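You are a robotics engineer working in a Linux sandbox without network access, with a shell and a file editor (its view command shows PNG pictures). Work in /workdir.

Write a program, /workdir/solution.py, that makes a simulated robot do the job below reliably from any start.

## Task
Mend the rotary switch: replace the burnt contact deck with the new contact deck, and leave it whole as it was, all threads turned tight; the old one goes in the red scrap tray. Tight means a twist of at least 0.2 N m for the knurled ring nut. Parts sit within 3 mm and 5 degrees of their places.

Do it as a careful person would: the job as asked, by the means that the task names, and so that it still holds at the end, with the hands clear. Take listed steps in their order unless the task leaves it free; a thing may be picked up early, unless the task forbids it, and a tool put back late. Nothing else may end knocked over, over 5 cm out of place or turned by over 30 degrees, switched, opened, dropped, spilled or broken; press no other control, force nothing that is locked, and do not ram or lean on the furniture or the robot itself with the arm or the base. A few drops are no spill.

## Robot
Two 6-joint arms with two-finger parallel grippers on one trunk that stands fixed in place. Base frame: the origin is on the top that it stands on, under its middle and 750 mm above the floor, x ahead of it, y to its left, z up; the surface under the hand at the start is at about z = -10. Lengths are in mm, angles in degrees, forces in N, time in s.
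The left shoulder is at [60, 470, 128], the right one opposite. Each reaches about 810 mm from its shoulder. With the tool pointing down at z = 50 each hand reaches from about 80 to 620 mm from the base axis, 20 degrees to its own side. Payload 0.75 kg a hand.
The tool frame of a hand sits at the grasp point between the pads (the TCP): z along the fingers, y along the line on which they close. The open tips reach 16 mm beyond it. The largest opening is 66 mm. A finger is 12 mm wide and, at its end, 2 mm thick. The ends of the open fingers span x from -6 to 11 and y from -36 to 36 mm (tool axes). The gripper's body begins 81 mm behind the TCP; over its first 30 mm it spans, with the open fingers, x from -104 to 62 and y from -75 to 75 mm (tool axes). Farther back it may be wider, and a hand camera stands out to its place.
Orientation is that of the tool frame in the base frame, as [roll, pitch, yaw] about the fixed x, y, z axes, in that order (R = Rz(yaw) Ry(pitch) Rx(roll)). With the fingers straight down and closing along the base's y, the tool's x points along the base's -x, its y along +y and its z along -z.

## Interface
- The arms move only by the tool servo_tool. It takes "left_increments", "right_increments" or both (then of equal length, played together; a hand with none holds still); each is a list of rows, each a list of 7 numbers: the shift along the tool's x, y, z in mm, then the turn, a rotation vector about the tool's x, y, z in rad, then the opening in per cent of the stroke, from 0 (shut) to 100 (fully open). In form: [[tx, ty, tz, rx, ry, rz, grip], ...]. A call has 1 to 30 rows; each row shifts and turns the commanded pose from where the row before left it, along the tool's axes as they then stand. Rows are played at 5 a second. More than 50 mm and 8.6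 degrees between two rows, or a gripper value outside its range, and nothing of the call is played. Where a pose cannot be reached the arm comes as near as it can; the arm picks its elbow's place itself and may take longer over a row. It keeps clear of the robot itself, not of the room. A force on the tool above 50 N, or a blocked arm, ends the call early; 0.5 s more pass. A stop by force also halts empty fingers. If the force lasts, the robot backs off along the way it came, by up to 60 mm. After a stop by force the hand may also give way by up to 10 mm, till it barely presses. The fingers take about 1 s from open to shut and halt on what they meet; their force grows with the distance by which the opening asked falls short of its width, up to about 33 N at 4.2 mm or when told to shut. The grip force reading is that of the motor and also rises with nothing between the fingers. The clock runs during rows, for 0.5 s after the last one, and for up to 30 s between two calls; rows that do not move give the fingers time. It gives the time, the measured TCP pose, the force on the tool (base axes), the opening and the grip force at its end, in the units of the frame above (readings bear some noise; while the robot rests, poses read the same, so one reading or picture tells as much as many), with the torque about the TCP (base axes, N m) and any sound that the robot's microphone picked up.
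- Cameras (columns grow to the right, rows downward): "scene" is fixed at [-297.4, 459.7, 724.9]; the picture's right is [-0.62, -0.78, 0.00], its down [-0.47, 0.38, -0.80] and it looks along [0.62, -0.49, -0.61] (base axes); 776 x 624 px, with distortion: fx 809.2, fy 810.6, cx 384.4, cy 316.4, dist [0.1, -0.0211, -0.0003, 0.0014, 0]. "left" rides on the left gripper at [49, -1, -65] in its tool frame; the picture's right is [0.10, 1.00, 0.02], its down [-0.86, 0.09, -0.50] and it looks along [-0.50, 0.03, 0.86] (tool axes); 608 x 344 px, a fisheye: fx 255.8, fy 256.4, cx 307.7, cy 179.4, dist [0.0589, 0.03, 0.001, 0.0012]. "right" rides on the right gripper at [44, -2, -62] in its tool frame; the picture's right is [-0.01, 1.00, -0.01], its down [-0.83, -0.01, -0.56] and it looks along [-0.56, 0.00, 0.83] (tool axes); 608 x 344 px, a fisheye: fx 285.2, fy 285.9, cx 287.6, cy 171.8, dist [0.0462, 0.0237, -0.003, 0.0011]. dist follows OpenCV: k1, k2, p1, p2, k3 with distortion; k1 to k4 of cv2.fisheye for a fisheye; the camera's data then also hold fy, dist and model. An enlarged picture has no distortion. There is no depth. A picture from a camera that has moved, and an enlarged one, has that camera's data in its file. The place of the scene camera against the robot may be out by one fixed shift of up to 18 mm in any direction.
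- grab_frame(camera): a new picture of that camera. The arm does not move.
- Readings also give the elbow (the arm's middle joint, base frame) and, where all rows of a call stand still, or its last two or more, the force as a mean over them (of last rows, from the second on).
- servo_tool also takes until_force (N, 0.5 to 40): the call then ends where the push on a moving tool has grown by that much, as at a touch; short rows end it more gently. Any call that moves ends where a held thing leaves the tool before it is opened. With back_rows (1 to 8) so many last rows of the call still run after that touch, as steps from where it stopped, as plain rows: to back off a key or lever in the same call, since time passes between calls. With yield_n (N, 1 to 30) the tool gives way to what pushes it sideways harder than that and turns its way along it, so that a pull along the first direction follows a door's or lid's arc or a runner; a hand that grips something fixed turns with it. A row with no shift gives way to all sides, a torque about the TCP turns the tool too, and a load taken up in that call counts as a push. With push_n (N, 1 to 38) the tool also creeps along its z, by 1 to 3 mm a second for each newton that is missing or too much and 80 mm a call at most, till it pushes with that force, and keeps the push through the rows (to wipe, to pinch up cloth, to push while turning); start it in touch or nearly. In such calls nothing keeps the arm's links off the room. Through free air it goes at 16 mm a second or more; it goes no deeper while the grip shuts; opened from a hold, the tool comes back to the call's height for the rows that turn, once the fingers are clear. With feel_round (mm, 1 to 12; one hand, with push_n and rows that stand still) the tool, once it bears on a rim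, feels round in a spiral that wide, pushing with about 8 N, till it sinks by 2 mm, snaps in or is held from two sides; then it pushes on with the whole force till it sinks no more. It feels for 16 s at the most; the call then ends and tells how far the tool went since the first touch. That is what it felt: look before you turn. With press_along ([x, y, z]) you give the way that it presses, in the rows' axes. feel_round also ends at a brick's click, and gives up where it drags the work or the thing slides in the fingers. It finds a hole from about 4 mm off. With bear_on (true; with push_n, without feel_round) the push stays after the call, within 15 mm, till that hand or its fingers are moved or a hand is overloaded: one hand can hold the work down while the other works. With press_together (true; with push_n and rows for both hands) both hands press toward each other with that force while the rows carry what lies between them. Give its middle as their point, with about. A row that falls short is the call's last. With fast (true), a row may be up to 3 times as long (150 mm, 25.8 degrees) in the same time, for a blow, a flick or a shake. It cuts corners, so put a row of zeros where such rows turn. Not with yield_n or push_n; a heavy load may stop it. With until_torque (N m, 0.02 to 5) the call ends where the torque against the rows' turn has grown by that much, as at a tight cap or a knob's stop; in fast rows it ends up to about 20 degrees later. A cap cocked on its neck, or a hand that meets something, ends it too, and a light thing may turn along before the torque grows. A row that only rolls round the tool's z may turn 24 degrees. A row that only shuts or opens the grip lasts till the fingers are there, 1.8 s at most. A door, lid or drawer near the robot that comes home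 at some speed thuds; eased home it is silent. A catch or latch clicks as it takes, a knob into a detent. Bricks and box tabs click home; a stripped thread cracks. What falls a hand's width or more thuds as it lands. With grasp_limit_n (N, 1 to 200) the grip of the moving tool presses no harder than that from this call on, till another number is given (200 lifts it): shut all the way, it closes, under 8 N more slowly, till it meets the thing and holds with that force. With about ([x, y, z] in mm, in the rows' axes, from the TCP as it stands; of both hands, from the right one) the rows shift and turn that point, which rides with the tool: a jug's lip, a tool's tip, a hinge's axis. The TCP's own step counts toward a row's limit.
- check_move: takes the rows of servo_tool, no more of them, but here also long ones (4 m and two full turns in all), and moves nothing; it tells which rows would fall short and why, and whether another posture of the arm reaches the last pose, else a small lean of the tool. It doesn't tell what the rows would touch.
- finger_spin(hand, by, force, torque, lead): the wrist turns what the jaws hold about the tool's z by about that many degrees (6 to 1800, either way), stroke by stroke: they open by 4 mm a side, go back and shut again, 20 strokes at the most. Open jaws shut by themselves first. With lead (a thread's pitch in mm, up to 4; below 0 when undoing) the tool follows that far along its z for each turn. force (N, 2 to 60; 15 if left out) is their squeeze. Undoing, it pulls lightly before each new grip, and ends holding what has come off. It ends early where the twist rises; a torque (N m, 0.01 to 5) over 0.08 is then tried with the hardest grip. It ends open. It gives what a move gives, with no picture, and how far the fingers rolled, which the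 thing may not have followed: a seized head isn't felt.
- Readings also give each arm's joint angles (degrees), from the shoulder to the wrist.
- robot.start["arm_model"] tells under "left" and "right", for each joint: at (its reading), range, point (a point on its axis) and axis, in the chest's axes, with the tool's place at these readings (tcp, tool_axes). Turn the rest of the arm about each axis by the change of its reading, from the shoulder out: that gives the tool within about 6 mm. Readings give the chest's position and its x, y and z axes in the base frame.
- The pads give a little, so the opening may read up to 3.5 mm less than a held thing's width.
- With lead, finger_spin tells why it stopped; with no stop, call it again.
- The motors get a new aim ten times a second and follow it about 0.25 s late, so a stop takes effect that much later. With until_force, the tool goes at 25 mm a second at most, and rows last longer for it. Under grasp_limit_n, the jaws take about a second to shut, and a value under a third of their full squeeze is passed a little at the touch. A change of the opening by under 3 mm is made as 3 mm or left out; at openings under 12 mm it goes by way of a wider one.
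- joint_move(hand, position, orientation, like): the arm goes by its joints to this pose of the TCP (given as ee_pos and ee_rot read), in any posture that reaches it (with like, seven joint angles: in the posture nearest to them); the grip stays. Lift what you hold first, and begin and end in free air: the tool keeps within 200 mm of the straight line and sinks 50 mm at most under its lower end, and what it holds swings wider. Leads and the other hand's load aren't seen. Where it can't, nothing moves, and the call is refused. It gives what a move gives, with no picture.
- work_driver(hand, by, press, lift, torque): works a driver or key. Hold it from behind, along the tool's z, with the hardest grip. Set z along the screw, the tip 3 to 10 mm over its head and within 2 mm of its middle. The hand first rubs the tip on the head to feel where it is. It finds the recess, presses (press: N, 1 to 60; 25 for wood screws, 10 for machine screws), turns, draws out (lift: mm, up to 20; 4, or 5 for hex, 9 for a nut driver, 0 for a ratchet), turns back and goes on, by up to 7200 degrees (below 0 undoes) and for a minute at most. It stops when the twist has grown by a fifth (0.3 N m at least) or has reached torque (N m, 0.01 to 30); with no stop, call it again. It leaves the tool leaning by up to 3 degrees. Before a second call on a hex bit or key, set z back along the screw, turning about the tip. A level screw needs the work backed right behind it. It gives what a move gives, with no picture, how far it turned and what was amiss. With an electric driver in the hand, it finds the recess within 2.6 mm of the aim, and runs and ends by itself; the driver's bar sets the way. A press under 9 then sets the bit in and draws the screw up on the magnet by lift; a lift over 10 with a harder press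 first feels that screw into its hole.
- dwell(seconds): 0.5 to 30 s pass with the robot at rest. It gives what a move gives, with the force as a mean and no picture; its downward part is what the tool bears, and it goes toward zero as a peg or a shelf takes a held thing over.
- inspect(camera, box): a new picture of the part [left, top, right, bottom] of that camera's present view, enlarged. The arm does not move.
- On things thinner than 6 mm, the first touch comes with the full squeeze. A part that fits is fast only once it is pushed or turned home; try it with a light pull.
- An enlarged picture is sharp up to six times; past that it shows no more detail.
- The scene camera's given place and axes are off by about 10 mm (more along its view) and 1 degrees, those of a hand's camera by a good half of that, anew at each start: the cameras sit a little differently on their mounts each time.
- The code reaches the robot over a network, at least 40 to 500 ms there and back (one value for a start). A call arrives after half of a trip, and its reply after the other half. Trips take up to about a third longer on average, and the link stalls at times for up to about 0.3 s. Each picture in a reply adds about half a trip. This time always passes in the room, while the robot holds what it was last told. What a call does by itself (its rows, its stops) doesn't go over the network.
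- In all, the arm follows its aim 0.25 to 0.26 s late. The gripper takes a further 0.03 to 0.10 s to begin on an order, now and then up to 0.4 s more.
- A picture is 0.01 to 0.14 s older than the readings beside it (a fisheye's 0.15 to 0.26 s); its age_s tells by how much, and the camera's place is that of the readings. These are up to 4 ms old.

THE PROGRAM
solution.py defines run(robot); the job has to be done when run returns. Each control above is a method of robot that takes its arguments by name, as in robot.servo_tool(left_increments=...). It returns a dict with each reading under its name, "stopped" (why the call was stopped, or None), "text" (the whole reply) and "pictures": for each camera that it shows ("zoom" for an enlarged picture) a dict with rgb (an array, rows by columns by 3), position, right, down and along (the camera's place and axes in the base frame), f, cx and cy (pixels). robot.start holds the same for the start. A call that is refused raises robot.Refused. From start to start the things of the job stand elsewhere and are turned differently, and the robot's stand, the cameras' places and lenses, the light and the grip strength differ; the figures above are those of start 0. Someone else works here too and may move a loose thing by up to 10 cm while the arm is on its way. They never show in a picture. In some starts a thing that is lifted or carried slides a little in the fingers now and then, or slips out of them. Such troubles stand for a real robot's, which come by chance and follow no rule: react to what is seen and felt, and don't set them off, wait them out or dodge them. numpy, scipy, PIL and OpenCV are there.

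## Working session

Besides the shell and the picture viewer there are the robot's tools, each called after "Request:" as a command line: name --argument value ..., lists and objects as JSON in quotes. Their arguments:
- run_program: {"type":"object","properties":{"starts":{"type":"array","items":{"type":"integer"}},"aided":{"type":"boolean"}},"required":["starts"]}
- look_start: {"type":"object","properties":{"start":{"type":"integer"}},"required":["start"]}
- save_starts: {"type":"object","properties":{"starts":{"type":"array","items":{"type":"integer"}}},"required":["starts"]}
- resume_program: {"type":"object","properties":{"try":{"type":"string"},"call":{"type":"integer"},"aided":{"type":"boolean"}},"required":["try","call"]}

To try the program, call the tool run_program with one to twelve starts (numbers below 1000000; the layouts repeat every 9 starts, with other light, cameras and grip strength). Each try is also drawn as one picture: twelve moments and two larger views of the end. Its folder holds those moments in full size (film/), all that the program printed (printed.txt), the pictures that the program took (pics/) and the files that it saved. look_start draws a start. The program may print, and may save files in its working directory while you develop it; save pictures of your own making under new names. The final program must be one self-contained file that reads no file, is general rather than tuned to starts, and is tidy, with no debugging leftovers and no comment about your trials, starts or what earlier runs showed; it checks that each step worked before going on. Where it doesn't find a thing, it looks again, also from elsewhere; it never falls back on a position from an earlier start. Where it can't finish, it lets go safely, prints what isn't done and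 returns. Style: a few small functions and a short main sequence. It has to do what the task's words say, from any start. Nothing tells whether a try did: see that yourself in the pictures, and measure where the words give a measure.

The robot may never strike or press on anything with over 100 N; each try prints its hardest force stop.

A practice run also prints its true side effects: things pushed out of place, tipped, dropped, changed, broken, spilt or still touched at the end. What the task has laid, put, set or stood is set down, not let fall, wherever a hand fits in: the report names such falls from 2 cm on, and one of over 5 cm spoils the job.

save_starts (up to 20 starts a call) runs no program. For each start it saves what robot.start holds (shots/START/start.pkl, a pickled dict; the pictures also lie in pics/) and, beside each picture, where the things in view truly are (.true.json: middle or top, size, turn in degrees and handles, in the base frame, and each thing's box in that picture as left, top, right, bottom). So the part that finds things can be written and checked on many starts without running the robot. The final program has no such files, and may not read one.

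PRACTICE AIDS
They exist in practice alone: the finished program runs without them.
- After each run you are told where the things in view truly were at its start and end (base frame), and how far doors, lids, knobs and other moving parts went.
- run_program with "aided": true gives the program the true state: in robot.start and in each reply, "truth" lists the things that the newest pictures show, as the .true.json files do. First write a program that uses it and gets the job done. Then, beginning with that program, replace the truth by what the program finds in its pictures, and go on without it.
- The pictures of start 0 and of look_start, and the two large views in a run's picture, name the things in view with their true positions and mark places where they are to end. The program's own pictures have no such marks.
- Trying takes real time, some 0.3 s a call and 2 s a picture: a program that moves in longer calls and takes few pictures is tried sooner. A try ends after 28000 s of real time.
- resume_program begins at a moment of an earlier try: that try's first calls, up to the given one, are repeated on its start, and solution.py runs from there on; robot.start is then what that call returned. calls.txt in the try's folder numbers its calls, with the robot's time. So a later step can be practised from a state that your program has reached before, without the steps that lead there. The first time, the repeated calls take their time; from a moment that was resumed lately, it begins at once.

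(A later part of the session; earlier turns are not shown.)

```bash
cd /workdir && cat src/b_vision.py && cat src/c_parts.py
```

```text
from a_geometry import *


# ---------------------------------------------------------------- pictures and shape fitting

SHINY = METAL, BORE = (155, 155, 155), (47, 47, 47)


class Picture:
    """A picture with its camera's lens and place, the table's colour in it, and the fingers that cover part of it."""

    def __init__(self, data, place=None, backdrop=None, fingers=()):
        self.soft = cv2.GaussianBlur(np.asarray(data["rgb"], np.float32), (0, 0), 0.8)
        self.size = np.array(self.soft.shape[1::-1])
        self.focal = np.array([data["f"], data.get("fy", data["f"])], float)
        self.centre = np.array([data["cx"], data["cy"]], float)
        self.lens, self.dist = data.get("model"), data.get("dist")
        axes = Rotation.from_matrix(np.transpose([data["right"], data["down"], data["along"]])).as_matrix()
        self.place = pose(data["position"], axes) if place is None else place
        self.backdrop, self.fingers = backdrop, fingers

    def bend(self, r):
        k = self.dist
        if self.lens == "fisheye":
            t = np.arctan(r)
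            return t * (1 + k[0] * t ** 2 + k[1] * t ** 4 + k[2] * t ** 6 + k[3] * t ** 8)
        return r if k is None else r * (1 + k[0] * np.minimum(r, 1.2) ** 2 + k[1] * np.minimum(r, 1.2) ** 4)

    def project(self, points):
        points = apply(inv(self.place), points)
        flat = points[..., :2] / np.maximum(points[..., 2:], 2.0)
        r = norm(flat, axis=-1, keepdims=True) + 1e-9
        return flat * self.bend(r) / r * self.focal + self.centre

    def ray(self, pixel):
        flat = (pixel - self.centre) / self.focal
        r, radii = norm(flat) + 1e-9, np.tan(np.linspace(0, 1.45, 2000))
        way = np.r_[flat * np.interp(r, self.bend(radii), radii) / r, 1]
        return self.place[:3, :3] @ way / norm(way)

    def shows(self, pixels):
        return ((pixels > 4) & (pixels < self.size - 5)).all(axis=-1)

    def index(self, pixels):
        return tuple(np.moveaxis(np.clip(np.round(pixels), 0, self.size - 1).astype(int), -1, 0)[::-1])

    def sample(self, pixels):
        x, y = np.moveaxis(pixels.astype(np.float32), -1, 0)
        return cv2.remap(self.soft, x.copy(), y.copy(), cv2.INTER_LINEAR, borderMode=cv2.BORDER_REPLICATE)


class Shape:
    """Convex solids (lower ring, upper ring, colour), listed from the bottom up."""

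    def __init__(self, solids):
        corners, edges, self.faces, colours = [], [], [], []
        for lower, upper, colour in solids:
            n, first, top = len(upper), len(corners), len(self.faces)
            flat = np.allclose(lower, upper)
            corners += [*upper, *lower]
            self.faces.append(np.arange(first, first + n))
            if not flat:
                self.faces.append(np.arange(first + n, first + 2 * n)[::-1])
            for i in range(n):
                a, b, side = first + i, first + (i + 1) % n, top + 2 + i
                edges.append((a, b, top, top if flat else side, 0))
                if not flat:
                    self.faces.append(np.array([a, a + n, b + n, b]))
                    edges += [(a + n, b + n, top + 1, side, 0), (a, a + n, side, top + 2 + (i - 1) % n, n > 12)]
            colours += [colour] * (len(self.faces) - top)
        self.corners, self.edges = np.array(corners, float), np.array(edges)
        spread = self.corners[[[f[0], f[len(f) // 3], f[2 * len(f) // 3]] for f in self.faces]]
        normals = np.cross(spread[:, 1] - spread[:, 0], spread[:, 2] - spread[:, 0])
        self.normals, self.anchors = normals / (norm(normals, axis=1, keepdims=True) + 1e-12), spread[:, 0]
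        self.colours, self.shiny = np.array(colours, float), np.array([colour in SHINY for colour in colours])
        self.middle = (self.corners.min(axis=0) + self.corners.max(axis=0)) / 2
        self.radius = norm((self.corners - self.middle)[:, :2], axis=1).max()

    def outline(self):
        """Points every few mm along all edges."""
        points = np.concatenate([np.linspace(a, b, int(norm(b - a) / 4) + 2) for a, b in self.corners[self.edges[:, :2]]])
        return points[np.unique(points // 4, axis=0, return_index=True)[1]]

    def grounded(self, T):
        """The pose T, raised or lowered until the shape touches the table."""
        return shift(z=-apply(T, self.corners)[:, 2].min()) @ T

    def aspect(self, picture, T):
        """Which faces are turned to the camera, and which of them mirror the table."""
        towards = apply(inv(T), picture.place[:3, 3]) - self.anchors
        height = (towards * self.normals).sum(axis=1)
        return height > 0, self.shiny & ((2 * height[:, None] * self.normals - towards) @ T[2, :3] < 0)

    def facing(self, picture, T):
        """The faces that show, from the back to the front."""
        turned, mirroring = self.aspect(picture, T)
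        order = 1 if apply(inv(T), picture.place[:3, 3])[2] > self.middle[2] else -1
        return np.flatnonzero(turned & ~(mirroring & (np.abs(self.normals[:, 2]) < 0.5)))[::order]

    def shaded(self, picture, T):
        lit = self.colours * (0.68 + 0.32 * np.abs(self.normals @ T[2, :3]))[:, None]
        return np.where(self.aspect(picture, T)[1][:, None], picture.backdrop * (0.85, 0.85, 0.95), lit)


def draw(picture, scene, zoom=1.0):
    """Paint (shape, pose) pairs in order: a face number per pixel, each face's colour, each shape's first number."""
    numbers = np.zeros(np.round(picture.size[::-1] * zoom).astype(int), np.int32)
    palette, firsts = [picture.backdrop[None]], [1]
    for shape, T in [*scene, *picture.fingers]:
        pixels = (picture.project(apply(T, shape.corners)) + 0.5) * zoom - 0.5
        pixels = np.round(np.clip(pixels, -2e4, 2e4) * 16).astype(np.int32)
        for face in shape.facing(picture, T):
            cv2.fillConvexPoly(numbers, pixels[shape.faces[face]], int(firsts[-1] + face), shift=4)
        palette.append(shape.shaded(picture, T))
        firsts.append(firsts[-1] + len(shape.faces))
    return numbers, np.concatenate(palette).astype(np.float32), firsts


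def in_sight(picture, points):
    """Which of these points lie in the picture and well clear of the fingers."""
    pixels = picture.project(points)
    fingers = cv2.dilate((draw(picture, [])[0] > 0).astype(np.uint8), np.ones((25, 25)))
    return picture.shows(pixels) & (fingers[picture.index(pixels)] == 0)


def edge_points(shape, edges, along):
    return shape.corners[edges[:, 0]] * (1 - along) + shape.corners[edges[:, 1]] * along


def visible_edges(picture, shape, T, below=(), above=(), spacing=4.0):
    """Points on the edges that should show: their edge, place along it, pixel, normal and colour step (NaN: any)."""
    numbers, palette, firsts = draw(picture, [*below, (shape, T), *above])
    first, end = firsts[len(below):len(below) + 2]
    sides = np.isin(shape.edges[:, 2:4], shape.facing(picture, T)).sum(axis=1)
    edges = shape.edges[(sides == 1) | ((sides == 2) & (shape.edges[:, 4] == 0))]
    corners = picture.project(apply(T, shape.corners))
    run = corners[edges[:, 1]] - corners[edges[:, 0]]
    marks = np.floor(np.cumsum(np.minimum(norm(run, axis=1), 600) / spacing)).astype(int)
    counts = np.diff(marks, prepend=0)
    owner = np.repeat(np.arange(len(edges)), counts)
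    along = ((np.arange(len(owner)) - (marks - counts)[owner] + 0.5) / counts[owner])[:, None]
    edges, run = edges[owner], run[owner]
    pixels = picture.project(apply(T, edge_points(shape, edges, along)))
    normals = run[:, ::-1] * (1, -1) / (norm(run, axis=1, keepdims=True) + 1e-9)
    ahead, behind = numbers[picture.index(pixels + 2 * normals)], numbers[picture.index(pixels - 2 * normals)]
    step = np.where(shape.shiny[edges[:, 2:3]], np.nan, palette[ahead] - palette[behind])
    own = ((edges[:, 2:4] + first == ahead[:, None]) | (edges[:, 2:4] + first == behind[:, None])).any(axis=1)
    covered = cv2.dilate((numbers >= end).astype(np.uint8), np.ones((11, 11)))[picture.index(pixels)] > 0
    keep = own & picture.shows(pixels) & ~covered & (ahead != behind) & ~(norm(step, axis=1) < 22)
    return edges[keep], along[keep], pixels[keep], normals[keep], step[keep]


def seek_steps(picture, pixels, normals, steps, reach):
    """How far along each normal the expected colour step lies, and how clearly (0 to 1) it shows."""
    offsets = np.arange(-reach - 2, reach + 3.0)
    line = pixels[:, None] + offsets[:, None] * normals[:, None]
    tangent = (normals[:, ::-1] * (1, -1))[:, None]
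    profile = sum(picture.sample(line + k * tangent) for k in (-1.3, 0, 1.3)) / 3
    slope = profile[:, 2:] - profile[:, :-2]
    size = norm(steps, axis=1)
    match = (slope * steps[:, None]).sum(axis=2) / size[:, None]
    match *= np.abs(match) / (norm(slope, axis=2) + 1e-6)
    match, size = np.where(np.isnan(match), norm(slope, axis=2), match), np.nan_to_num(size, nan=120)
    left, mid, right = match[:, :-2], match[:, 1:-1], match[:, 2:]
    clear = np.clip(mid / (0.2 * size[:, None] + 6), 0, 1.5) * ((mid >= left) & (mid > right) & (mid > 5))
    best = np.argmax(clear * np.exp(-0.7 * (offsets[2:-2] / reach) ** 2), axis=1)
    left, mid, right, clear = (a[np.arange(len(best)), best] for a in (left, mid, right, clear))
    fine = np.clip(0.5 * (left - right) / np.minimum(left - 2 * mid + right, -1e-6), -0.5, 0.5)
    return offsets[2:-2][best] + fine, np.minimum(clear, 1)


def fit(picture, shape, T, doubt, below=(), above=(), reaches=(12, 7, 4, 3)):
    """Refine a shape's pose T (doubt in mm and degrees); gives the share of its edges found, and the pose."""
    start, total, share = T, np.zeros(6), 0.0
    stiffness = np.diag(1 / np.square(doubt))
    for reach in reaches:
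        edges, along, pixels, normals, steps = visible_edges(picture, shape, T, below, above)
        if len(edges) < 20:
            return 0.0, T
        offset, clear = seek_steps(picture, pixels, normals, steps, reach)
        points = edge_points(shape, edges, along)

        def misfit(v):
            return ((picture.project(apply(start @ untwist(v), points)) - pixels) * normals).sum(axis=1) - offset

        slopes = (np.array([misfit(total + 0.01 * axis) for axis in np.eye(6)]) - misfit(total)).T / 0.01
        for width in np.geomspace(reach, max(reach / 5, 0.6), 6):
            error = misfit(total)
            weighted = slopes.T * (0.3 * clear / (1 + (error / width) ** 2) ** 2 / max(width, 1) ** 2)
            total -= np.linalg.solve(weighted @ slopes + stiffness, weighted @ error + stiffness @ total)
        T = start @ untwist(total)
        share = np.mean((np.abs(misfit(total)) < 1.3) & (clear > 0.3))
    return share, T


def tones(colours):
    """Colours on a scale on which shadows count for less than hues."""
    logs = 130 * np.log(colours + 30)
    return logs - 0.7 * logs.mean(axis=-1, keepdims=True)


def slide(picture, shape, T, reach, below=(), absent=False):
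    """Slide the drawn shape, or else what it covers, over the picture by up to reach mm; gives the best match and its pose."""
    middle, eye = apply(T, shape.middle), picture.place[:3, 3]
    span = np.ptp(picture.project(apply(T, shape.corners)), axis=0).max()
    zoom = 1 / np.clip(np.round(span / 60), 1, 6)
    numbers, palette, firsts = draw(picture, [*below, (shape, T)], zoom)
    first, end = firsts[len(below):len(below) + 2]
    mask = cv2.dilate(((numbers >= first) & (numbers < end)).astype(np.uint8), np.ones((7, 7))) & (numbers < end)
    x, y, w, h = cv2.boundingRect(mask)
    if mask.sum() < 60:
        return -1.0, T
    if absent:
        numbers, palette, _ = draw(picture, below, zoom)
    pad = int(reach / norm(middle - eye) * picture.focal[0] * zoom * 1.2) + 1
    small = tones(cv2.resize(picture.soft, numbers.shape[::-1], interpolation=cv2.INTER_AREA)) - tones(palette[0])
    area = np.pad(small, ((pad, pad), (pad, pad), (0, 0)))[y:y + h + 2 * pad, x:x + w + 2 * pad]
    mask = mask[y:y + h, x:x + w].astype(np.float32)
    pattern = tones(cv2.GaussianBlur(palette[numbers[y:y + h, x:x + w]], (0, 0), 0.8))
    pattern = (pattern - pattern[mask > 0].mean(axis=0)) * mask[..., None]

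    def sums(image, kernel):
        return cv2.matchTemplate(np.ascontiguousarray(image), kernel, cv2.TM_CCORR)

    spread = sums((area ** 2).sum(axis=2), mask) - sum(sums(area[..., c], mask) ** 2 for c in range(3)) / mask.sum()
    match = sums(area, pattern) / np.sqrt((np.maximum(spread, 0) + 100 * mask.sum()) * (norm(pattern) ** 2 + 25 * mask.sum()))
    _, peak, _, where = cv2.minMaxLoc(match)
    ray = picture.ray(picture.project(middle) + (np.array(where) - pad) / zoom)
    return peak, pose(eye + ray * (middle - eye)[2] / min(ray[2], -0.1) - middle) @ T


def ranked(tries):
    """(score, pose) pairs, the highest score first."""
    return sorted(tries, key=lambda pair: -pair[0])


def best(tries):
    return ranked([*tries, (-np.inf, pose())])[0]
from b_vision import *


# ---------------------------------------------------------------- the parts, in mm for a 54 mm scale plate
# A part's origin is under its middle; y runs the way the knob points, and the guide pins stand at -y.

GREY, BLACK, BEIGE, YELLOW, LABEL = (150, 152, 160), (25, 25, 27), (200, 195, 160), (225, 190, 30), (235, 220, 100)
RED, WHITE, COPPER, SLATE = (190, 45, 45), (225, 225, 225), (215, 135, 85), (85, 80, 70)
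BROWN, SOOT, OCHRE = (112, 90, 70), (48, 46, 46), (130, 100, 20)
PINS = ((-15.87, -15.87), (15.87, -15.87))
SLAB_RESTS = ((90, 0, 0), (-90, 0, 0), (0, 90, 0), (0, -90, 0), (180, 0, 0))
KNOB_RESTS = ((-44, 0, 0), (48, 0, 0), (0, 106, 0), (0, -106, 0), (180, 0, 0))
NUT_RESTS = ((90, 0, 0), (180, 0, 0))


def rect(x0, x1, y0, y1):
    x0, x1 = sorted((x0, x1))
    return np.array([(x0, y0), (x1, y0), (x1, y1), (x0, y1)], float)


def block(x, y):
    return rect(-x, x, -y, y)


def disc(radius, middle=(0, 0), n=32):
    angles = np.arange(n) * 2 * np.pi / n
    return np.c_[np.cos(angles), np.sin(angles)] * radius * (1 + (np.pi / n) ** 2 / 3) + middle


def mirrored(*half):
    return np.r_[half, np.array(half)[::-1] * (-1, 1)]


def prism(outline, z0, z1, colour, top=None):
    level = np.ones(len(outline))
    return np.c_[outline, z0 * level], np.c_[outline if top is None else top, z1 * level], colour


def paint(outline, z, colour):
    return prism(outline, z, z, colour)


def underside(outline, colour):
    return paint(outline[::-1], 0, colour)


def holes(colour):
    """The holes for the spindle and the guide pins, seen from below."""
    return [underside(disc(6.22), colour), *(underside(disc(2.45, pin, 16), colour) for pin in PINS)]


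def terminals():
    return [prism(rect(k * 22.3, k * 25, y, y + 5), 5, 10, SLATE) for y in (-11, 6) for k in (-1, 1)]


def body_solids():
    return [prism(block(60.67, 46.69), 0, 5.91, GREY), paint(rect(-32.72, 32.72, -43.95, -26.84), 7.62, LABEL),
            prism(block(37.31, 23.36), 8.2, 9.82, BLACK), prism(block(22.3, 22.3), 9.82, 19.04, BLACK),
            prism(block(22.28, 22.28), 19.04, 48.63, BEIGE)]


def burnt_solids():
    return [*holes(BLACK), *terminals(), prism(block(22.28, 22.28), 0, 14.8, SLATE), paint(block(22.28, 22.28), 14.8, BROWN),
            paint(rect(-20.5, 20.5, -11.6, 15.2), 15, SOOT), paint(disc(6.22), 15, (10, 10, 10)),
            *(paint(disc(2.45, pin, 16), 14.8, BLACK) for pin in PINS)]


def deck_solids():
    solids = [*holes(SLATE), *terminals(), prism(block(22.28, 22.28), 0, 14.4, BEIGE),
              paint(mirrored((19.03, -11.6), (20.53, -10.1), (20.53, 13.7), (19.03, 15.2)), 15, SLATE),
              paint(disc(9.43), 15, WHITE), paint(disc(6.22), 15, SLATE)]
    for k in (-1, 1):
        solids += [paint(rect(k * 9.81, k * 20.55, y, y + 5), 15, COPPER) for y in (-9.39, 7.15)]
        solids.append(paint(rect(k * 10.18, k * 13.46, -8.57, 11.24), 15, WHITE))
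    return solids + [paint(disc(2.45, pin, 16), 14.4, SLATE) for pin in PINS]


def plate_solids():
    return [*holes(OCHRE), prism(block(27, 27), 0, 7.89, YELLOW), paint(disc(6.22), 7.89, OCHRE),
            *(paint(disc(2.41, pin, 16), 7.89, OCHRE) for pin in PINS)]


def nut_solids():
    return [underside(disc(6.1), BORE), prism(disc(8.55), 0, 2.4, METAL), prism(disc(13.45), 2.4, 10.6, METAL),
            paint(disc(6.6), 10.6, BORE)]


def knob_solids():
    return [underside(disc(3, n=16), BLACK), prism(disc(10.14), 0, 12.5, RED),
            prism(mirrored((3.6, -21.3), (6.22, -18.64), (6.22, 13.29), (1.67, 22.97)), 12.5, 25.96, RED),
            paint(rect(-1.11, 1.11, -2.97, 21.68), 26.65, WHITE)]


def tray_solids():
    return [prism(block(63, 48), 0, 23, RED)]


def post_solids():
    return [prism(disc(radius, n=8), 0, top, GREY) for radius, top in ((52, 75), (29, 120), (19, 300))]


def finger_shape(width, z0=-45.0, z1=16.0):
    """Both fingers between two depths, in the tool's frame."""
    tip = np.array([(-2.6, -0.08), (7.6, -0.08), (7.6, 1.28), (-2.6, 1.28)])
    flare = (np.array([(-17.5, 4.13), (21.3, 4.13), (15.5, 20.1), (-17.5, 20.1)]) - tip) / 41
    near, far = (tip + flare * (16 - z) + (0, width / 2) for z in (z0, z1))
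    return Shape([prism((near * (1, k))[::k], z0, z1, (30, 30, 32), (far * (1, k))[::k]) for k in (1, -1)])


def placed(solids, T):
    return [(apply(T, lower), apply(T, upper), colour) for lower, upper, colour in solids]
```

```bash
cd /workdir && cat src/a_geometry.py src/devtools.py src/d_search.py src/f_bench.py
```

```text
from collections import namedtuple

import cv2
import numpy as np
from scipy.spatial.transform import Rotation

norm = np.linalg.norm


class Trouble(Exception):
    """A step could not be done."""


class Setback(Trouble):
    """A step went wrong in a way that calls for looking again and another try."""


from devtools import log, keep, trace  # DEV


# ---------------------------------------------------------------- poses

def pose(position=(0, 0, 0), turn=(0, 0, 0)):
    """4x4 pose from a position and a rotation matrix or a rotation vector in degrees."""
    T = np.eye(4)
    T[:3, 3] = position
    T[:3, :3] = turn if np.ndim(turn) == 2 else cv2.Rodrigues(np.radians(turn))[0]
    return T


def shift(x=0.0, y=0.0, z=0.0):
    return pose((x, y, z))


def spin(degrees):
    return pose(turn=(0, 0, degrees))


def inv(T):
    return pose(-T[:3, :3].T @ T[:3, 3], T[:3, :3].T)


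def twist(T):
    """Pose as [x, y, z, rx, ry, rz] in mm and degrees."""
    return np.r_[T[:3, 3], Rotation.from_matrix(T[:3, :3]).as_rotvec(degrees=True)]


def untwist(v):
    return pose(v[:3], v[3:])


def apply(T, points):
    return np.asarray(points, float) @ T[:3, :3].T + T[:3, 3]


def yaw_of(T):
    return np.degrees(np.arctan2(T[1, 0], T[0, 0]))


def tilt_of(T):
    return np.degrees(np.arccos(np.clip(T[2, 2], -1, 1)))


def wrap(degrees, period=360):
    return (degrees + period / 2) % period - period / 2
import pickle, numpy as np
np.set_printoptions(precision=2,suppress=True,linewidth=250)
STATE=dict(n=0,t=0,bench=None)
import os
OUT=open('log.txt','a',buffering=1) if os.path.exists('solution.py') and os.getcwd()!='/workdir' else None
def log(*w): print(*[round(float(x),2) if isinstance(x,(float,np.floating)) else x for x in w],file=OUT)
def keep(arm,data):
    b=STATE['bench']; meta={k:v for k,v in data.items() if k!='rgb'}
    d=dict(meta=meta,tool=arm.tool,mount=arm.mount,reading=arm.reading,width=arm.width,backdrop=arm.view.backdrop,side=arm.side,load=arm.load and arm.load.name,grip=getattr(arm,'grip',None))
    if b is not None: d.update(S=b.switch,s=b.scale,stack=[p.name for p in b.stack],places={p.name:p.place for p in b.things})
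    pickle.dump(d,open(f"{STATE['n']:04d}.pkl",'wb'))
DROP=dict(p=0,left=0,rng=None,parts=None)
MOVE=dict(p=0,rng=None)
def misplace(bench,part):
    if part in bench.stack or not MOVE['p'] or MOVE['rng'].random()>MOVE['p']: return
    a,r=MOVE['rng'].uniform(0,6.283),MOVE['rng'].uniform(40,100); P=part.place.copy(); P[:2,3]+=(r*np.cos(a),r*np.sin(a))
    if np.linalg.norm((P-bench.switch)[:2,3])<110 or np.linalg.norm(P[:2,3])<140 or bench.beyond[tuple(np.round((P[:2,3]-(-60,-520))/4).astype(int))]>-60: return
    part.place=P; log('DEV misplace',part.name,r)
def sabotage(k):
    b=STATE['bench']
    if not DROP['left'] or b is None: return
    side='right' if 'right_increments' in k else 'left'; arm=b.arms[side=='right']; rows=k[side+'_increments']
    if arm.load is None or arm.load in b.stack or arm.opening>0 or (DROP['parts'] and arm.load.name not in DROP['parts']): return
    way=sum(np.linalg.norm(r[:3]) for r in rows)
    if way>15 and DROP['rng'].random()<DROP['p']:
        i=DROP['rng'].integers(len(rows)); DROP['left']-=1; log('DEV drop',arm.load.name,i,len(rows))
        for r in rows[i:]: r[6]=min(100,(arm.span+9)/0.66)
        if len(rows)<30: rows.append([0,0,0,0,0,0,rows[-1][6]])
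class Log:
    def __init__(s,r): s.r=r; s.start=r.start; s.Refused=r.Refused
    def __getattr__(s,name):
        if name.startswith('__'): raise AttributeError(name)
        def call(**k):
            if name=='servo_tool': sabotage(k)
            r=getattr(s.r,name)(**k); STATE['n']+=1; n=STATE['n']
            if name=='servo_tool':
                a='right' if 'right_increments' in k else 'left'
                extra=[l for l in r['text'].split('\n') if not l.startswith(('left_','right_','left joints','right joints','chest','time')) and 'so far' not in l[:40]]
                log(f"      #{n} {a[0]} t{r['time']} n{len(k[a+'_increments'])}",r[a+'_ee_pos'],r[a+'_ee_rot'],'F',r[a+'_force'],'M',r[a+'_wrist_torque'],'w',r[a+'_grip_width'],*extra)
            elif name in('inspect','grab_frame'):
                log(f'      #{n} picture',*[f"{t['name'].split()[-1][:4] if 'burnt' not in t['name'] else 'burnt'}{t['centre']}{t['yaw']}/{t.get('tilt')}" for t in r.get('truth',[]) if isinstance(t,dict) and 'centre' in t and 'leaf' not in t['name']])
            return r
        return call
import sys
def trace(arm,poses,stopped):
    f=sys._getframe(2)
    with open('trace.bin','ab') as o: pickle.dump(dict(n=STATE['n'],side=arm.side,poses=np.array(poses),reading=arm.reading,joints=arm.joints,force=arm.force,stopped=stopped,load=arm.load and arm.load.name,by=f.f_code.co_name,by2=f.f_back.f_code.co_name,by3=f.f_back.f_back.f_code.co_name,width=arm.width),o)

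def save(bench):
    robots=[a.robot for a in bench.arms]
    for a in bench.arms: a.robot=None; a.view.soft=a.view.soft[:1,:1]
    pickle.dump(bench,open(f"state_{STATE['n']}.bin",'wb'))
    for a,r in zip(bench.arms,robots): a.robot=r
def restore(robot,run,n):
    bench=pickle.load(open(f'/workdir/runs/{run}/state_{n}.bin','rb')); robot=Log(robot); STATE.update(n=n,bench=bench)
    for a in bench.arms: a.robot=robot
    import f_bench
    class R: start=pickle.load(open('/workdir/shots/0/start.pkl','rb'))
    fresh=f_bench.Bench(R); fresh.resize(bench.scale/fresh.scale)
    for old,new in zip([bench.body,*bench.things],[fresh.body,*fresh.things]):
        old.__dict__.update({k:v for k,v in new.__dict__.items() if k not in('place','lost_at')})
    bench.map_table(bench.bare)
    return bench
from c_parts import *


# ---------------------------------------------------------------- searching the table

FAR = 580.0  # how far ahead the hands may go
CELL = 4.0
GRID = np.stack(np.meshgrid(np.arange(-60, 620, CELL), np.arange(-520, 521, CELL), 0.0, indexing="ij"), axis=-1)[:, :, 0]


def cells(points):
    """The index into GRID of the cells under these points."""
    return tuple(np.clip(np.round((points - GRID[0, 0])[..., :2] / CELL), 0, np.array(GRID.shape[:2]) - 1).astype(int).T)


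def distances(mask):
    """How far each cell of a mask lies inside it, in mm."""
    return np.minimum(cv2.distanceTransform(mask.astype(np.uint8), cv2.DIST_L2, 5), 1000) * CELL


def bare_table(picture, likely=np.abs(GRID).max(axis=-1) < 330):
    """The cells of GRID in which the picture shows the bare table. Notes the table's colour in the picture."""
    pixels = picture.project(GRID)
    colours = picture.sample(pixels)
    light = np.log(colours + 8).mean(axis=-1)
    hue = np.log(colours + 8) - light[..., None]
    near = picture.shows(pixels) & (light > 3.8) & likely
    bare = picture.shows(pixels) & (norm(hue - np.median(hue[near], axis=0), axis=-1) < 0.11)
    bare &= np.abs(light - np.median(light[near])) < 0.5
    picture.backdrop = np.median(colours[bare], axis=0)
    return bare


def blobs(bare, radius, count=10):
    """Spots where something of about this radius covers the table."""
    inner, outer = (cv2.GaussianBlur(bare.astype(np.float32), (0, 0), k * radius / CELL) for k in (0.4, 1.0))
    strength = outer - inner
    peaks = (strength == cv2.dilate(strength, np.ones((9, 9)))) & (strength > 0.05)
    return GRID[peaks][np.argsort(-strength[peaks])[:count]]


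def match_near(picture, shape, guesses, reach, below=(), tilt=1.0):
    """Slide and fit a shape from each guessed pose; gives the best score, up to 1, and its pose."""
    def refine(T):
        axes = np.abs(T[:3, :3].T)
        doubt = np.r_[axes @ (10, 10, 4), axes @ (tilt, tilt, 15)]
        share, T = best(fit(picture, shape, start, doubt, below) for start in (T, slide(picture, shape, T, 8, below)[1]))
        match, without = slide(picture, shape, T, 1, below)[0], slide(picture, shape, T, 8, below, absent=True)[0]
        return (share + match) / 2 - 2 * max(0, without - match + 0.05), T

    slid = ranked(slide(picture, shape, T, reach, below) for T in guesses)
    fits = ranked([refine(guesses[0]), *(refine(T) for _, T in slid[:int(6 + 2 * tilt)])])
    return best(fits + [refine(T @ spin(yaw)) for _, T in fits[:int(1 + tilt / 3)] for yaw in (0, 90, 180, 270)])


def hunt(picture, shape):
    """Search the whole picture for a shape that stands on the table."""
    spots = blobs(bare_table(picture), shape.radius)
    return match_near(picture, shape, [pose(spot) @ spin(yaw) for spot in spots for yaw in range(0, 360, 20)], shape.radius)
from e_arm import *


# ---------------------------------------------------------------- what stands where

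class Thing:
    """A loose thing. Its underside is at seat when it is home on the spindle, and first meets the spindle at entry.

    To be fitted, it is gripped from above, the hand at one of the yaws and the fingertips hold mm over its underside.
    Any other grip goes for its core, so high up its axis. The rests are the turns with which it may lie on the table.
    Turned by its period, it is as before.
    """

    def __init__(self, name, solids, seat=0.0, entry=0.0, hold=0.0, core=0.0, rests=(), yaws=(0, 180), period=360):
        self.name, self.solids, self.seat, self.entry, self.hold, self.core = name, solids, seat, entry, hold, core
        self.rests = [pose(turn=turn) for turn in ((0, 0, 0), *rests)]
        self.yaws, self.period = yaws, period
        self.place, self.lost_at = None, None
        self.resize(1)

    def resize(self, factor):
        self.solids = placed(self.solids, np.diag([factor, factor, factor, 1]))
        self.shape = Shape(self.solids)
        self.outline, self.seat, self.entry = self.shape.outline(), self.seat * factor, self.entry * factor

    def grasp(self, yaw):
        """The tool's pose in the thing's frame, for fitting it."""
        return hanging((0, 0, self.hold), yaw) @ inv(TIP)

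    def lying(self, spot, prop=0):
        """Poses in which it may lie with its middle over this spot: on any face, or on a broad one and propped up."""
        rests = self.rests if not prop else [pose(turn=spin(way)[:3, 0] * prop) @ rest for way in range(0, 360, 90)
                                             for rest in (self.rests[0], self.rests[-1])]
        return [pose(spot) @ self.shape.grounded(spin(yaw) @ rest @ pose(-self.shape.middle))
                for rest in rests for yaw in range(0, 360 if tilt_of(rest) else self.period, 24)]


def span_of(part, grip):
    """A part's width between the fingers."""
    _, y, z = apply(grip, part.outline).T
    return np.ptp(y[z < max(TIP[2, 3], z.min() + 5)])


class Bench:
    """The arms and all that is known of the table, whose top is at z = 0."""

    def __init__(self, robot):
        self.arms = [Arm(robot, "left"), Arm(robot, "right")]
        self.body, self.tray = Thing("switch", body_solids()), Thing("scrap tray", tray_solids(), period=180)
        self.burnt = Thing("burnt deck", burnt_solids(), 48.63, 82.4, 3.5, 7.4, SLAB_RESTS)
        self.deck = Thing("new deck", deck_solids(), 48.63, 82.4, 3.5, 7.4, SLAB_RESTS)
        self.plate = Thing("scale plate", plate_solids(), 63.6, 82.4, 0, 4, SLAB_RESTS)
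        self.nut = Thing("ring nut", nut_solids(), 72.2, 82.4, 0, 5.3, NUT_RESTS, (90,), 1)
        self.knob = Thing("knob", knob_solids(), 82.82, 94.2, 17.5, 20, KNOB_RESTS, (90, 270))
        self.things = [self.tray, self.burnt, self.deck, self.plate, self.nut, self.knob]
        self.stack = dict.fromkeys((self.burnt, self.plate, self.nut, self.knob))  # poses on the switch, from the bottom up
        self.switch, self.scale, self.worker = pose(), 1.0, None
        self.post = Shape(post_solids()).outline()
        self.map_table(np.ones(GRID.shape[:2], bool))
        self.resize(1.03)

    def resize(self, factor):
        self.scale *= factor
        for thing in (self.body, *self.things[1:]):
            thing.resize(factor)
        self.stack = {part: shift(z=part.seat) for part in self.stack}

    def switch_shape(self, without=None):
        """The switch with the parts that are on it now."""
        parts = [placed(part.solids, T) for part, T in self.stack.items() if part is not without]
        return Shape(sum(parts, self.body.solids))

    def other(self, arm):
        return self.arms[arm is self.arms[0]]

    def map_table(self, bare):
        """Note where the table is bare, and how far each cell lies inside what is large and unknown."""
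        self.bare = cv2.morphologyEx(bare.astype(np.uint8), cv2.MORPH_CLOSE, np.ones((3, 3))) > 0
        spread = np.where(norm(GRID - self.switch[:3, 3], axis=-1) < 100, 70, 105)
        large = ~self.bare & (distances(distances(~self.bare) < 70) < spread)
        self.beyond = distances(large) - distances(~large)

    def lying(self, without):
        return [thing for thing in self.things if thing.place is not None and thing not in (without, *self.stack)]

    def scene(self, without):
        """The shapes and poses of the switch and of what lies on the table."""
        return [(self.switch_shape(without), self.switch), *((thing.shape, thing.place) for thing in self.lying(without))]

    def obstacles(self, without):
        """Points on the robot's post, the switch and what lies on the table."""
        fitted = [self.body.outline, *(apply(T, part.outline) for part, T in self.stack.items())]
        return np.concatenate([self.post, *(apply(thing.place, thing.outline) for thing in self.lying(without)),
                               *(apply(self.switch, points) for points in fitted if without not in self.stack)])

    def strain(self, arm, T, part, place):
        """How ill it suits an arm to hold a part at this place with the tool at T: 1 at most where it is in reach and clear."""
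        corners, floor = apply(T, HAND_CORNERS), apply(place, part.outline)[:, 2].min()
        depth = max(intrusion(apply(inv(T), self.obstacles(part)), span_of(part, inv(T) @ place) + GAPE),
                    (self.beyond[cells(corners)] - corners[:, 2] / 2).max(),
                    floor - corners[:, 2].min(), corners[:, 0].max() - FAR)
        return np.interp(depth, (-10, 0, 500), (0, 0.4, 1000)) + arm.contortion(T)


# ---------------------------------------------------------------- moving about

SCANS = ((-15, 25, 65, 105), (150, 85, 45, 5, -50, -100))  # yaws of the hands for a first look round, and for a second


def travel(bench, arm, T):
    """Move over everything on the table to T, with the tool hanging on the way."""
    hang = apply(arm.grip, arm.load.outline)[:, 2].max() if arm.load else 0
    cruise = max(114 * bench.scale + max(hang, 38), T[2, 3])
    if norm((T - arm.tool)[:2, 3]) > 12 or abs(arm.roll_at(T) - arm.roll_at(arm.tool)) > 20:
        if arm.tool[2, 3] < cruise - 5 or tilt_of(arm.tool @ DOWN) > 10:
            arm.glide(hanging((*arm.tool[:2, 3], cruise), heading(arm.tool)), 15)
        arm.go(hanging((*T[:2, 3], cruise), heading(T)))
    arm.glide(T, 15)


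def home(arm, yaw=20):
    return hanging((250, 270 * arm.sign, 215), -yaw * arm.sign)


def retire(bench, arm):
    if norm((home(arm) - arm.tool)[:3, 3]) > 30:
        travel(bench, arm, home(arm))


def scan(bench, yaws):
    """Wide pictures all over the table, from hands that turn on the spot."""
    for arm in bench.arms:
        retire(bench, arm)
    for arm in bench.arms:
        for yaw in yaws:
            arm.go(home(arm, yaw))
            yield arm, arm.look(wide=True)
```

```bash
cd /workdir && cat src/g_finding.py
```

```text
from f_bench import *


# ---------------------------------------------------------------- finding the switch

def seek(shape, views):
    """The best match of an upright shape in the arms' views: its score, and the arm that saw it with its pose."""
    return best((score, (arm, T)) for arm, picture in views for score, T in [hunt(picture, shape)])


def seek_switch(bench):
    for yaws in SCANS:
        score, found = seek(bench.switch_shape(), scan(bench, yaws))
        if score > 0.62:
            return found
    raise Trouble("the switch is nowhere to be seen")


def sight_switch(bench, arm, rough=False):
    """The switch's pose as the hand sees it."""
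    picture, shape = arm.look(), bench.switch_shape()
    share, T = fit(picture, shape, bench.switch, (5, 5, 5, 1.5, 1.5, 2))
    if rough or share < 0.7:
        guesses = [bench.switch @ spin(yaw + flip) for yaw in (-8, 0, 8) for flip in {0, 180 * rough}]
        slid = [slide(picture, shape, guess, 50)[1] for guess in guesses]
        fits = [fit(picture, shape, T, (20, 20, 20, 6, 6, 10), reaches=(24, 16, 10, 6, 4, 3)) for T in slid]
        share, T = best([(share, T), *fits])
    log('  switch', share, twist(inv(bench.switch) @ T))
    if share < 0.3:
        raise Setback("the switch doesn't look as it should")
    return T


def upright(T):
    """The turn that stands T upright."""
    return pose(turn=np.degrees(np.cross(T[:3, 2], (0, 0, 1))))


def settle_switch(bench, arm, seen):
    """Take the switch to stand level on the table where this hand sees it."""
    tcp = pose(arm.tool[:3, 3])
    level = tcp @ upright(seen) @ inv(tcp) @ seen
    bench.switch = shift(*level[:2, 3]) @ spin(yaw_of(level))
    arm.anchor(seen, bench.switch)


def measure_switch(bench, arm):
    """Find the switch's size and heading from how it seems to shift as the hand moves over it."""
    eyes, sights = [], []
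    for x, y in ((-35, 10), (35, 10), (35, -25), (-35, -25), (0, 0)):
        arm.glide(bench.switch @ hanging((x, y, 158), 90), 15)
        seen = sight_switch(bench, arm)
        eyes.append((arm.tool @ arm.mount)[:3, 3])
        sights.append(apply(seen, (0, 0, 55)) - eyes[-1])
    eyes, sights = ((np.array(v) - np.mean(v, axis=0)) @ (1, 1j, 0) for v in (eyes, sights))
    ratio = -np.vdot(sights, eyes) / np.vdot(sights, sights)
    log('measure', abs(ratio) * bench.scale, np.angle(ratio, deg=True), np.abs(eyes + ratio * sights))
    bench.resize(abs(ratio))
    bench.switch = bench.switch @ spin(np.angle(ratio, deg=True))
    arm.anchor(seen, bench.switch)
    settle_switch(bench, arm, sight_switch(bench, arm))


def survey(bench):
    """Find the switch, tie both hands' readings to it, then map the table and find the new deck and the tray."""
    for arm in bench.arms:
        travel(bench, arm, home(arm))
        arm.calibrate()
    settle_switch(bench, *seek_switch(bench))
    near, far = sorted(bench.arms, key=lambda arm: norm(bench.switch[:3, 3] - arm.shoulder))
    bench.worker = near
    travel(bench, near, hanging(bench.switch[:3, 3] + (0, 0, 185)))
    settle_switch(bench, near, sight_switch(bench, near, rough=True))
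    measure_switch(bench, near)
    retire(bench, near)
    travel(bench, far, bench.switch @ hanging((0, 15, 190), 90))
    far.anchor(sight_switch(bench, far, rough=True), bench.switch)
    views = list(scan(bench, SCANS[0][::-1]))
    bench.map_table(np.any([bare_table(picture) for _, picture in views], axis=0))
    for thing in (bench.tray, bench.deck):
        score, (_, thing.place) = seek(thing.shape, views)
        log('seek', thing.name, score, twist(thing.place))
        if score < 0.62:
            thing.lost_at = np.array([bench.switch[0, 3], 0, 0])
            search(bench, thing)
    log('worker', bench.worker.side, twist(bench.switch), [(twist(pose(a.offset, a.skew))) for a in bench.arms])


def view_switch(bench, yaw):
    """Bring the empty hand over the switch and tie its readings to it for this yaw."""
    arm = bench.worker
    retire(bench, bench.other(arm))
    travel(bench, arm, bench.switch @ hanging((0, 0, 140 * bench.scale), yaw))
    arm.open_to(66)
    arm.anchor(sight_switch(bench, arm), bench.switch)


# ---------------------------------------------------------------- finding the parts

def find_on_spindle(bench, part):
    """Look whether, and how, a part sits on the spindle."""
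    view_switch(bench, 90)
    picture, rest = bench.worker.look(), [(bench.switch_shape(without=part), bench.switch)]
    bench.stack.pop(part, None)
    part.place, part.lost_at = None, bench.switch[:3, 3]
    for yaws, enough in (((0,), 0.65), (range(0, part.period, 10), 0.5)):
        share, T = best(fit(picture, part.shape, bench.switch @ shift(z=z) @ spin(yaw), (1, 1, 4, 1, 1, 5), rest)
                        for z in np.arange(part.seat, bench.knob.entry + 3, 3.5) for yaw in yaws)
        log('  spindle', part.name, share, twist(inv(bench.switch @ shift(z=part.seat)) @ T))
        if share > enough:
            part.place = by_its_print(bench, picture, T) if part is bench.plate else T
            bench.stack[part] = inv(bench.switch) @ part.place
            return


def by_its_print(bench, picture, T):
    """Of the scale plate's two poses that have the outline T, the one that has the print on the right face."""
    shape = bench.plate.shape
    over = pose(shape.middle, (0, 180, 0)) @ pose(-shape.middle)
    shown, hidden = sorted((T, T @ over), key=lambda T: -apply(inv(T), picture.place[:3, 3])[2])
    strip = np.array([(x, y, 7.9) for x in np.arange(-9, 9, 0.5) for y in np.arange(17, 24, 0.5)]) * bench.scale
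    strips = [apply(shown @ spin(yaw), strip) for yaw in (0, 90, 180, 270)]
    red = picture.sample(picture.project(strips))[in_sight(picture, strips), 0]
    log('  print', np.mean(red < 0.6 * np.median(red)), len(red))
    return shown if np.mean(red < 0.6 * np.median(red)) > 0.02 else hidden


def could_show(bench, picture, thing, T):
    """Whether a thing could lie at T and be seen there: not in something large, nor behind the spindle or the fingers."""
    middle = apply(T, thing.shape.middle)
    line = apply(inv(bench.switch), np.linspace(middle, picture.place[:3, 3]))
    hidden = middle[2] < bench.deck.seat and (np.abs(line) < (15, 15, bench.knob.entry)).all(axis=1).any()
    covered = thing is not bench.tray and in_sight(picture, apply(T, thing.outline)).mean() < 0.55
    return not hidden and not covered and bench.beyond[cells(middle)] < 5


def recognise(bench, picture, thing, guess, reach):
    """The pose in which a thing lies within reach of a guessed one: as guessed, on another face or propped up; else None."""
    shape, below = thing.shape, bench.scene(thing)
    spot = np.r_[apply(guess, shape.middle)[:2], apply(guess, shape.corners)[:, 2].min()]
    turned = [pose(spot) @ spin(yaw) @ pose(-spot) @ guess for yaw in range(0, thing.period, 30)]
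    score, T = match_near(picture, shape, turned, reach, below)
    log('  seen', thing.name, score, twist(inv(guess) @ T))
    for props, enough in (((0,), 0.84), ((20, 45), 0.68)):
        if score < enough and thing is not bench.tray:
            guesses = [T for prop in props for T in thing.lying(spot, prop)]
            other, otherwise = match_near(picture, shape, guesses, reach, below, 3 + props[0])
            score, T = (other, otherwise) if other > score + 0.03 else (score, T)
            log('  seen more', props, other, T[:3, 3], tilt_of(T))
    return T if score > 0.55 and could_show(bench, picture, thing, T) else None


def look_at(bench, arm, part):
    """Look from close by where a part lies."""
    if part in bench.stack:
        return arm.anchor(sight_switch(bench, arm), bench.switch)
    was, picture = part.place, arm.look()
    part.place, part.lost_at = recognise(bench, picture, part, was, 40), was[:3, 3] * (1, 1, 0)
    if part.place is None:
        raise Setback(f"the {part.name} is not where it was")
    if part is bench.plate:
        part.place = by_its_print(bench, picture, part.place)
    part.place = min((part.place @ spin(yaw) for yaw in range(0, 360, part.period)), key=lambda T: norm(T - was))


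def strangers(bench, thing, pictures):
    """The spots nearest to where a thing was lost at which the pictures show something unknown on the table."""
    spots = []
    for picture in pictures:
        pixels, known = picture.project(GRID), draw(picture, bench.scene(thing))[0] > 0
        table = picture.shows(pixels) & ~known[picture.index(pixels)] & (bench.beyond < 0) & (norm(GRID, axis=-1) > 56)
        for spot in blobs(bare_table(picture, table) | (distances(table) < 10), thing.shape.radius):
            if spot[0] > 0 and norm(spot) < FAR and all(norm(spot - other) > 30 for other in spots):
                spots.append(spot)
    log('  strangers', *spots)
    return sorted(spots, key=lambda spot: norm(spot - thing.lost_at))[:8]


def look_over(bench, thing, spot):
    """Bring an open hand high over a spot, its camera on the side away from the switch; None if neither gets there."""
    x, y = bench.switch[:2, 3] - spot[:2]
    views = [(abs(turn) / 90, hanging((*spot[:2], 175), np.degrees(np.arctan2(y, x)) + turn) @ shift(x=45))
             for turn in range(-150, 181, 30)]
    cost, arm, T = min(((cost + bench.strain(arm, T, thing, pose(spot)), arm, T) for cost, T in views for arm in bench.arms),
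                       key=lambda view: view[0])
    log('lead', thing.name, spot, arm.side, cost)
    if cost > 30:
        return None
    retire(bench, bench.other(arm))
    travel(bench, arm, T)
    arm.open_to(66)
    return arm


def leads(bench, thing):
    """Spots where a lost thing may be: where something unknown covers the table, or on what is known."""
    beside = apply(bench.switch, [(0, -45, 6), (48, 0, 6), (0, 45, 6), (-48, 0, 6), (0, 0, thing.seat)])
    hiding = sorted([*beside, *(T[:3, 3] for _, T in bench.scene(thing)[1:])], key=lambda spot: norm(spot - thing.lost_at))
    arm = look_over(bench, thing, thing.lost_at)
    at_once = strangers(bench, thing, [arm.look(wide=True)] if arm else [])
    yield from [spot for spot in at_once + hiding if norm(spot - thing.lost_at) < 135]
    for yaws in SCANS:
        yield from strangers(bench, thing, [picture for _, picture in scan(bench, yaws)])
    yield from hiding


def search(bench, thing):
    """Look from above at one lead after another until a lost thing shows."""
    thing.place = None
    for spot in leads(bench, thing):
        arm = look_over(bench, thing, spot)
        thing.place = recognise(bench, arm.look(), thing, pose(spot), 40) if arm else None
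        if thing.place is not None:
            return
    raise Trouble(f"the {thing.name} is nowhere to be seen")


def locate(bench, thing):
    """Find a thing again that has gone from where it was."""
    if thing in bench.stack:
        thing.place = bench.switch @ bench.stack[thing]
    if thing.place is None and thing is not bench.tray and norm(thing.lost_at - bench.switch[:3, 3]) < 60:
        find_on_spindle(bench, thing)
    if thing.place is None:
        search(bench, thing)
```

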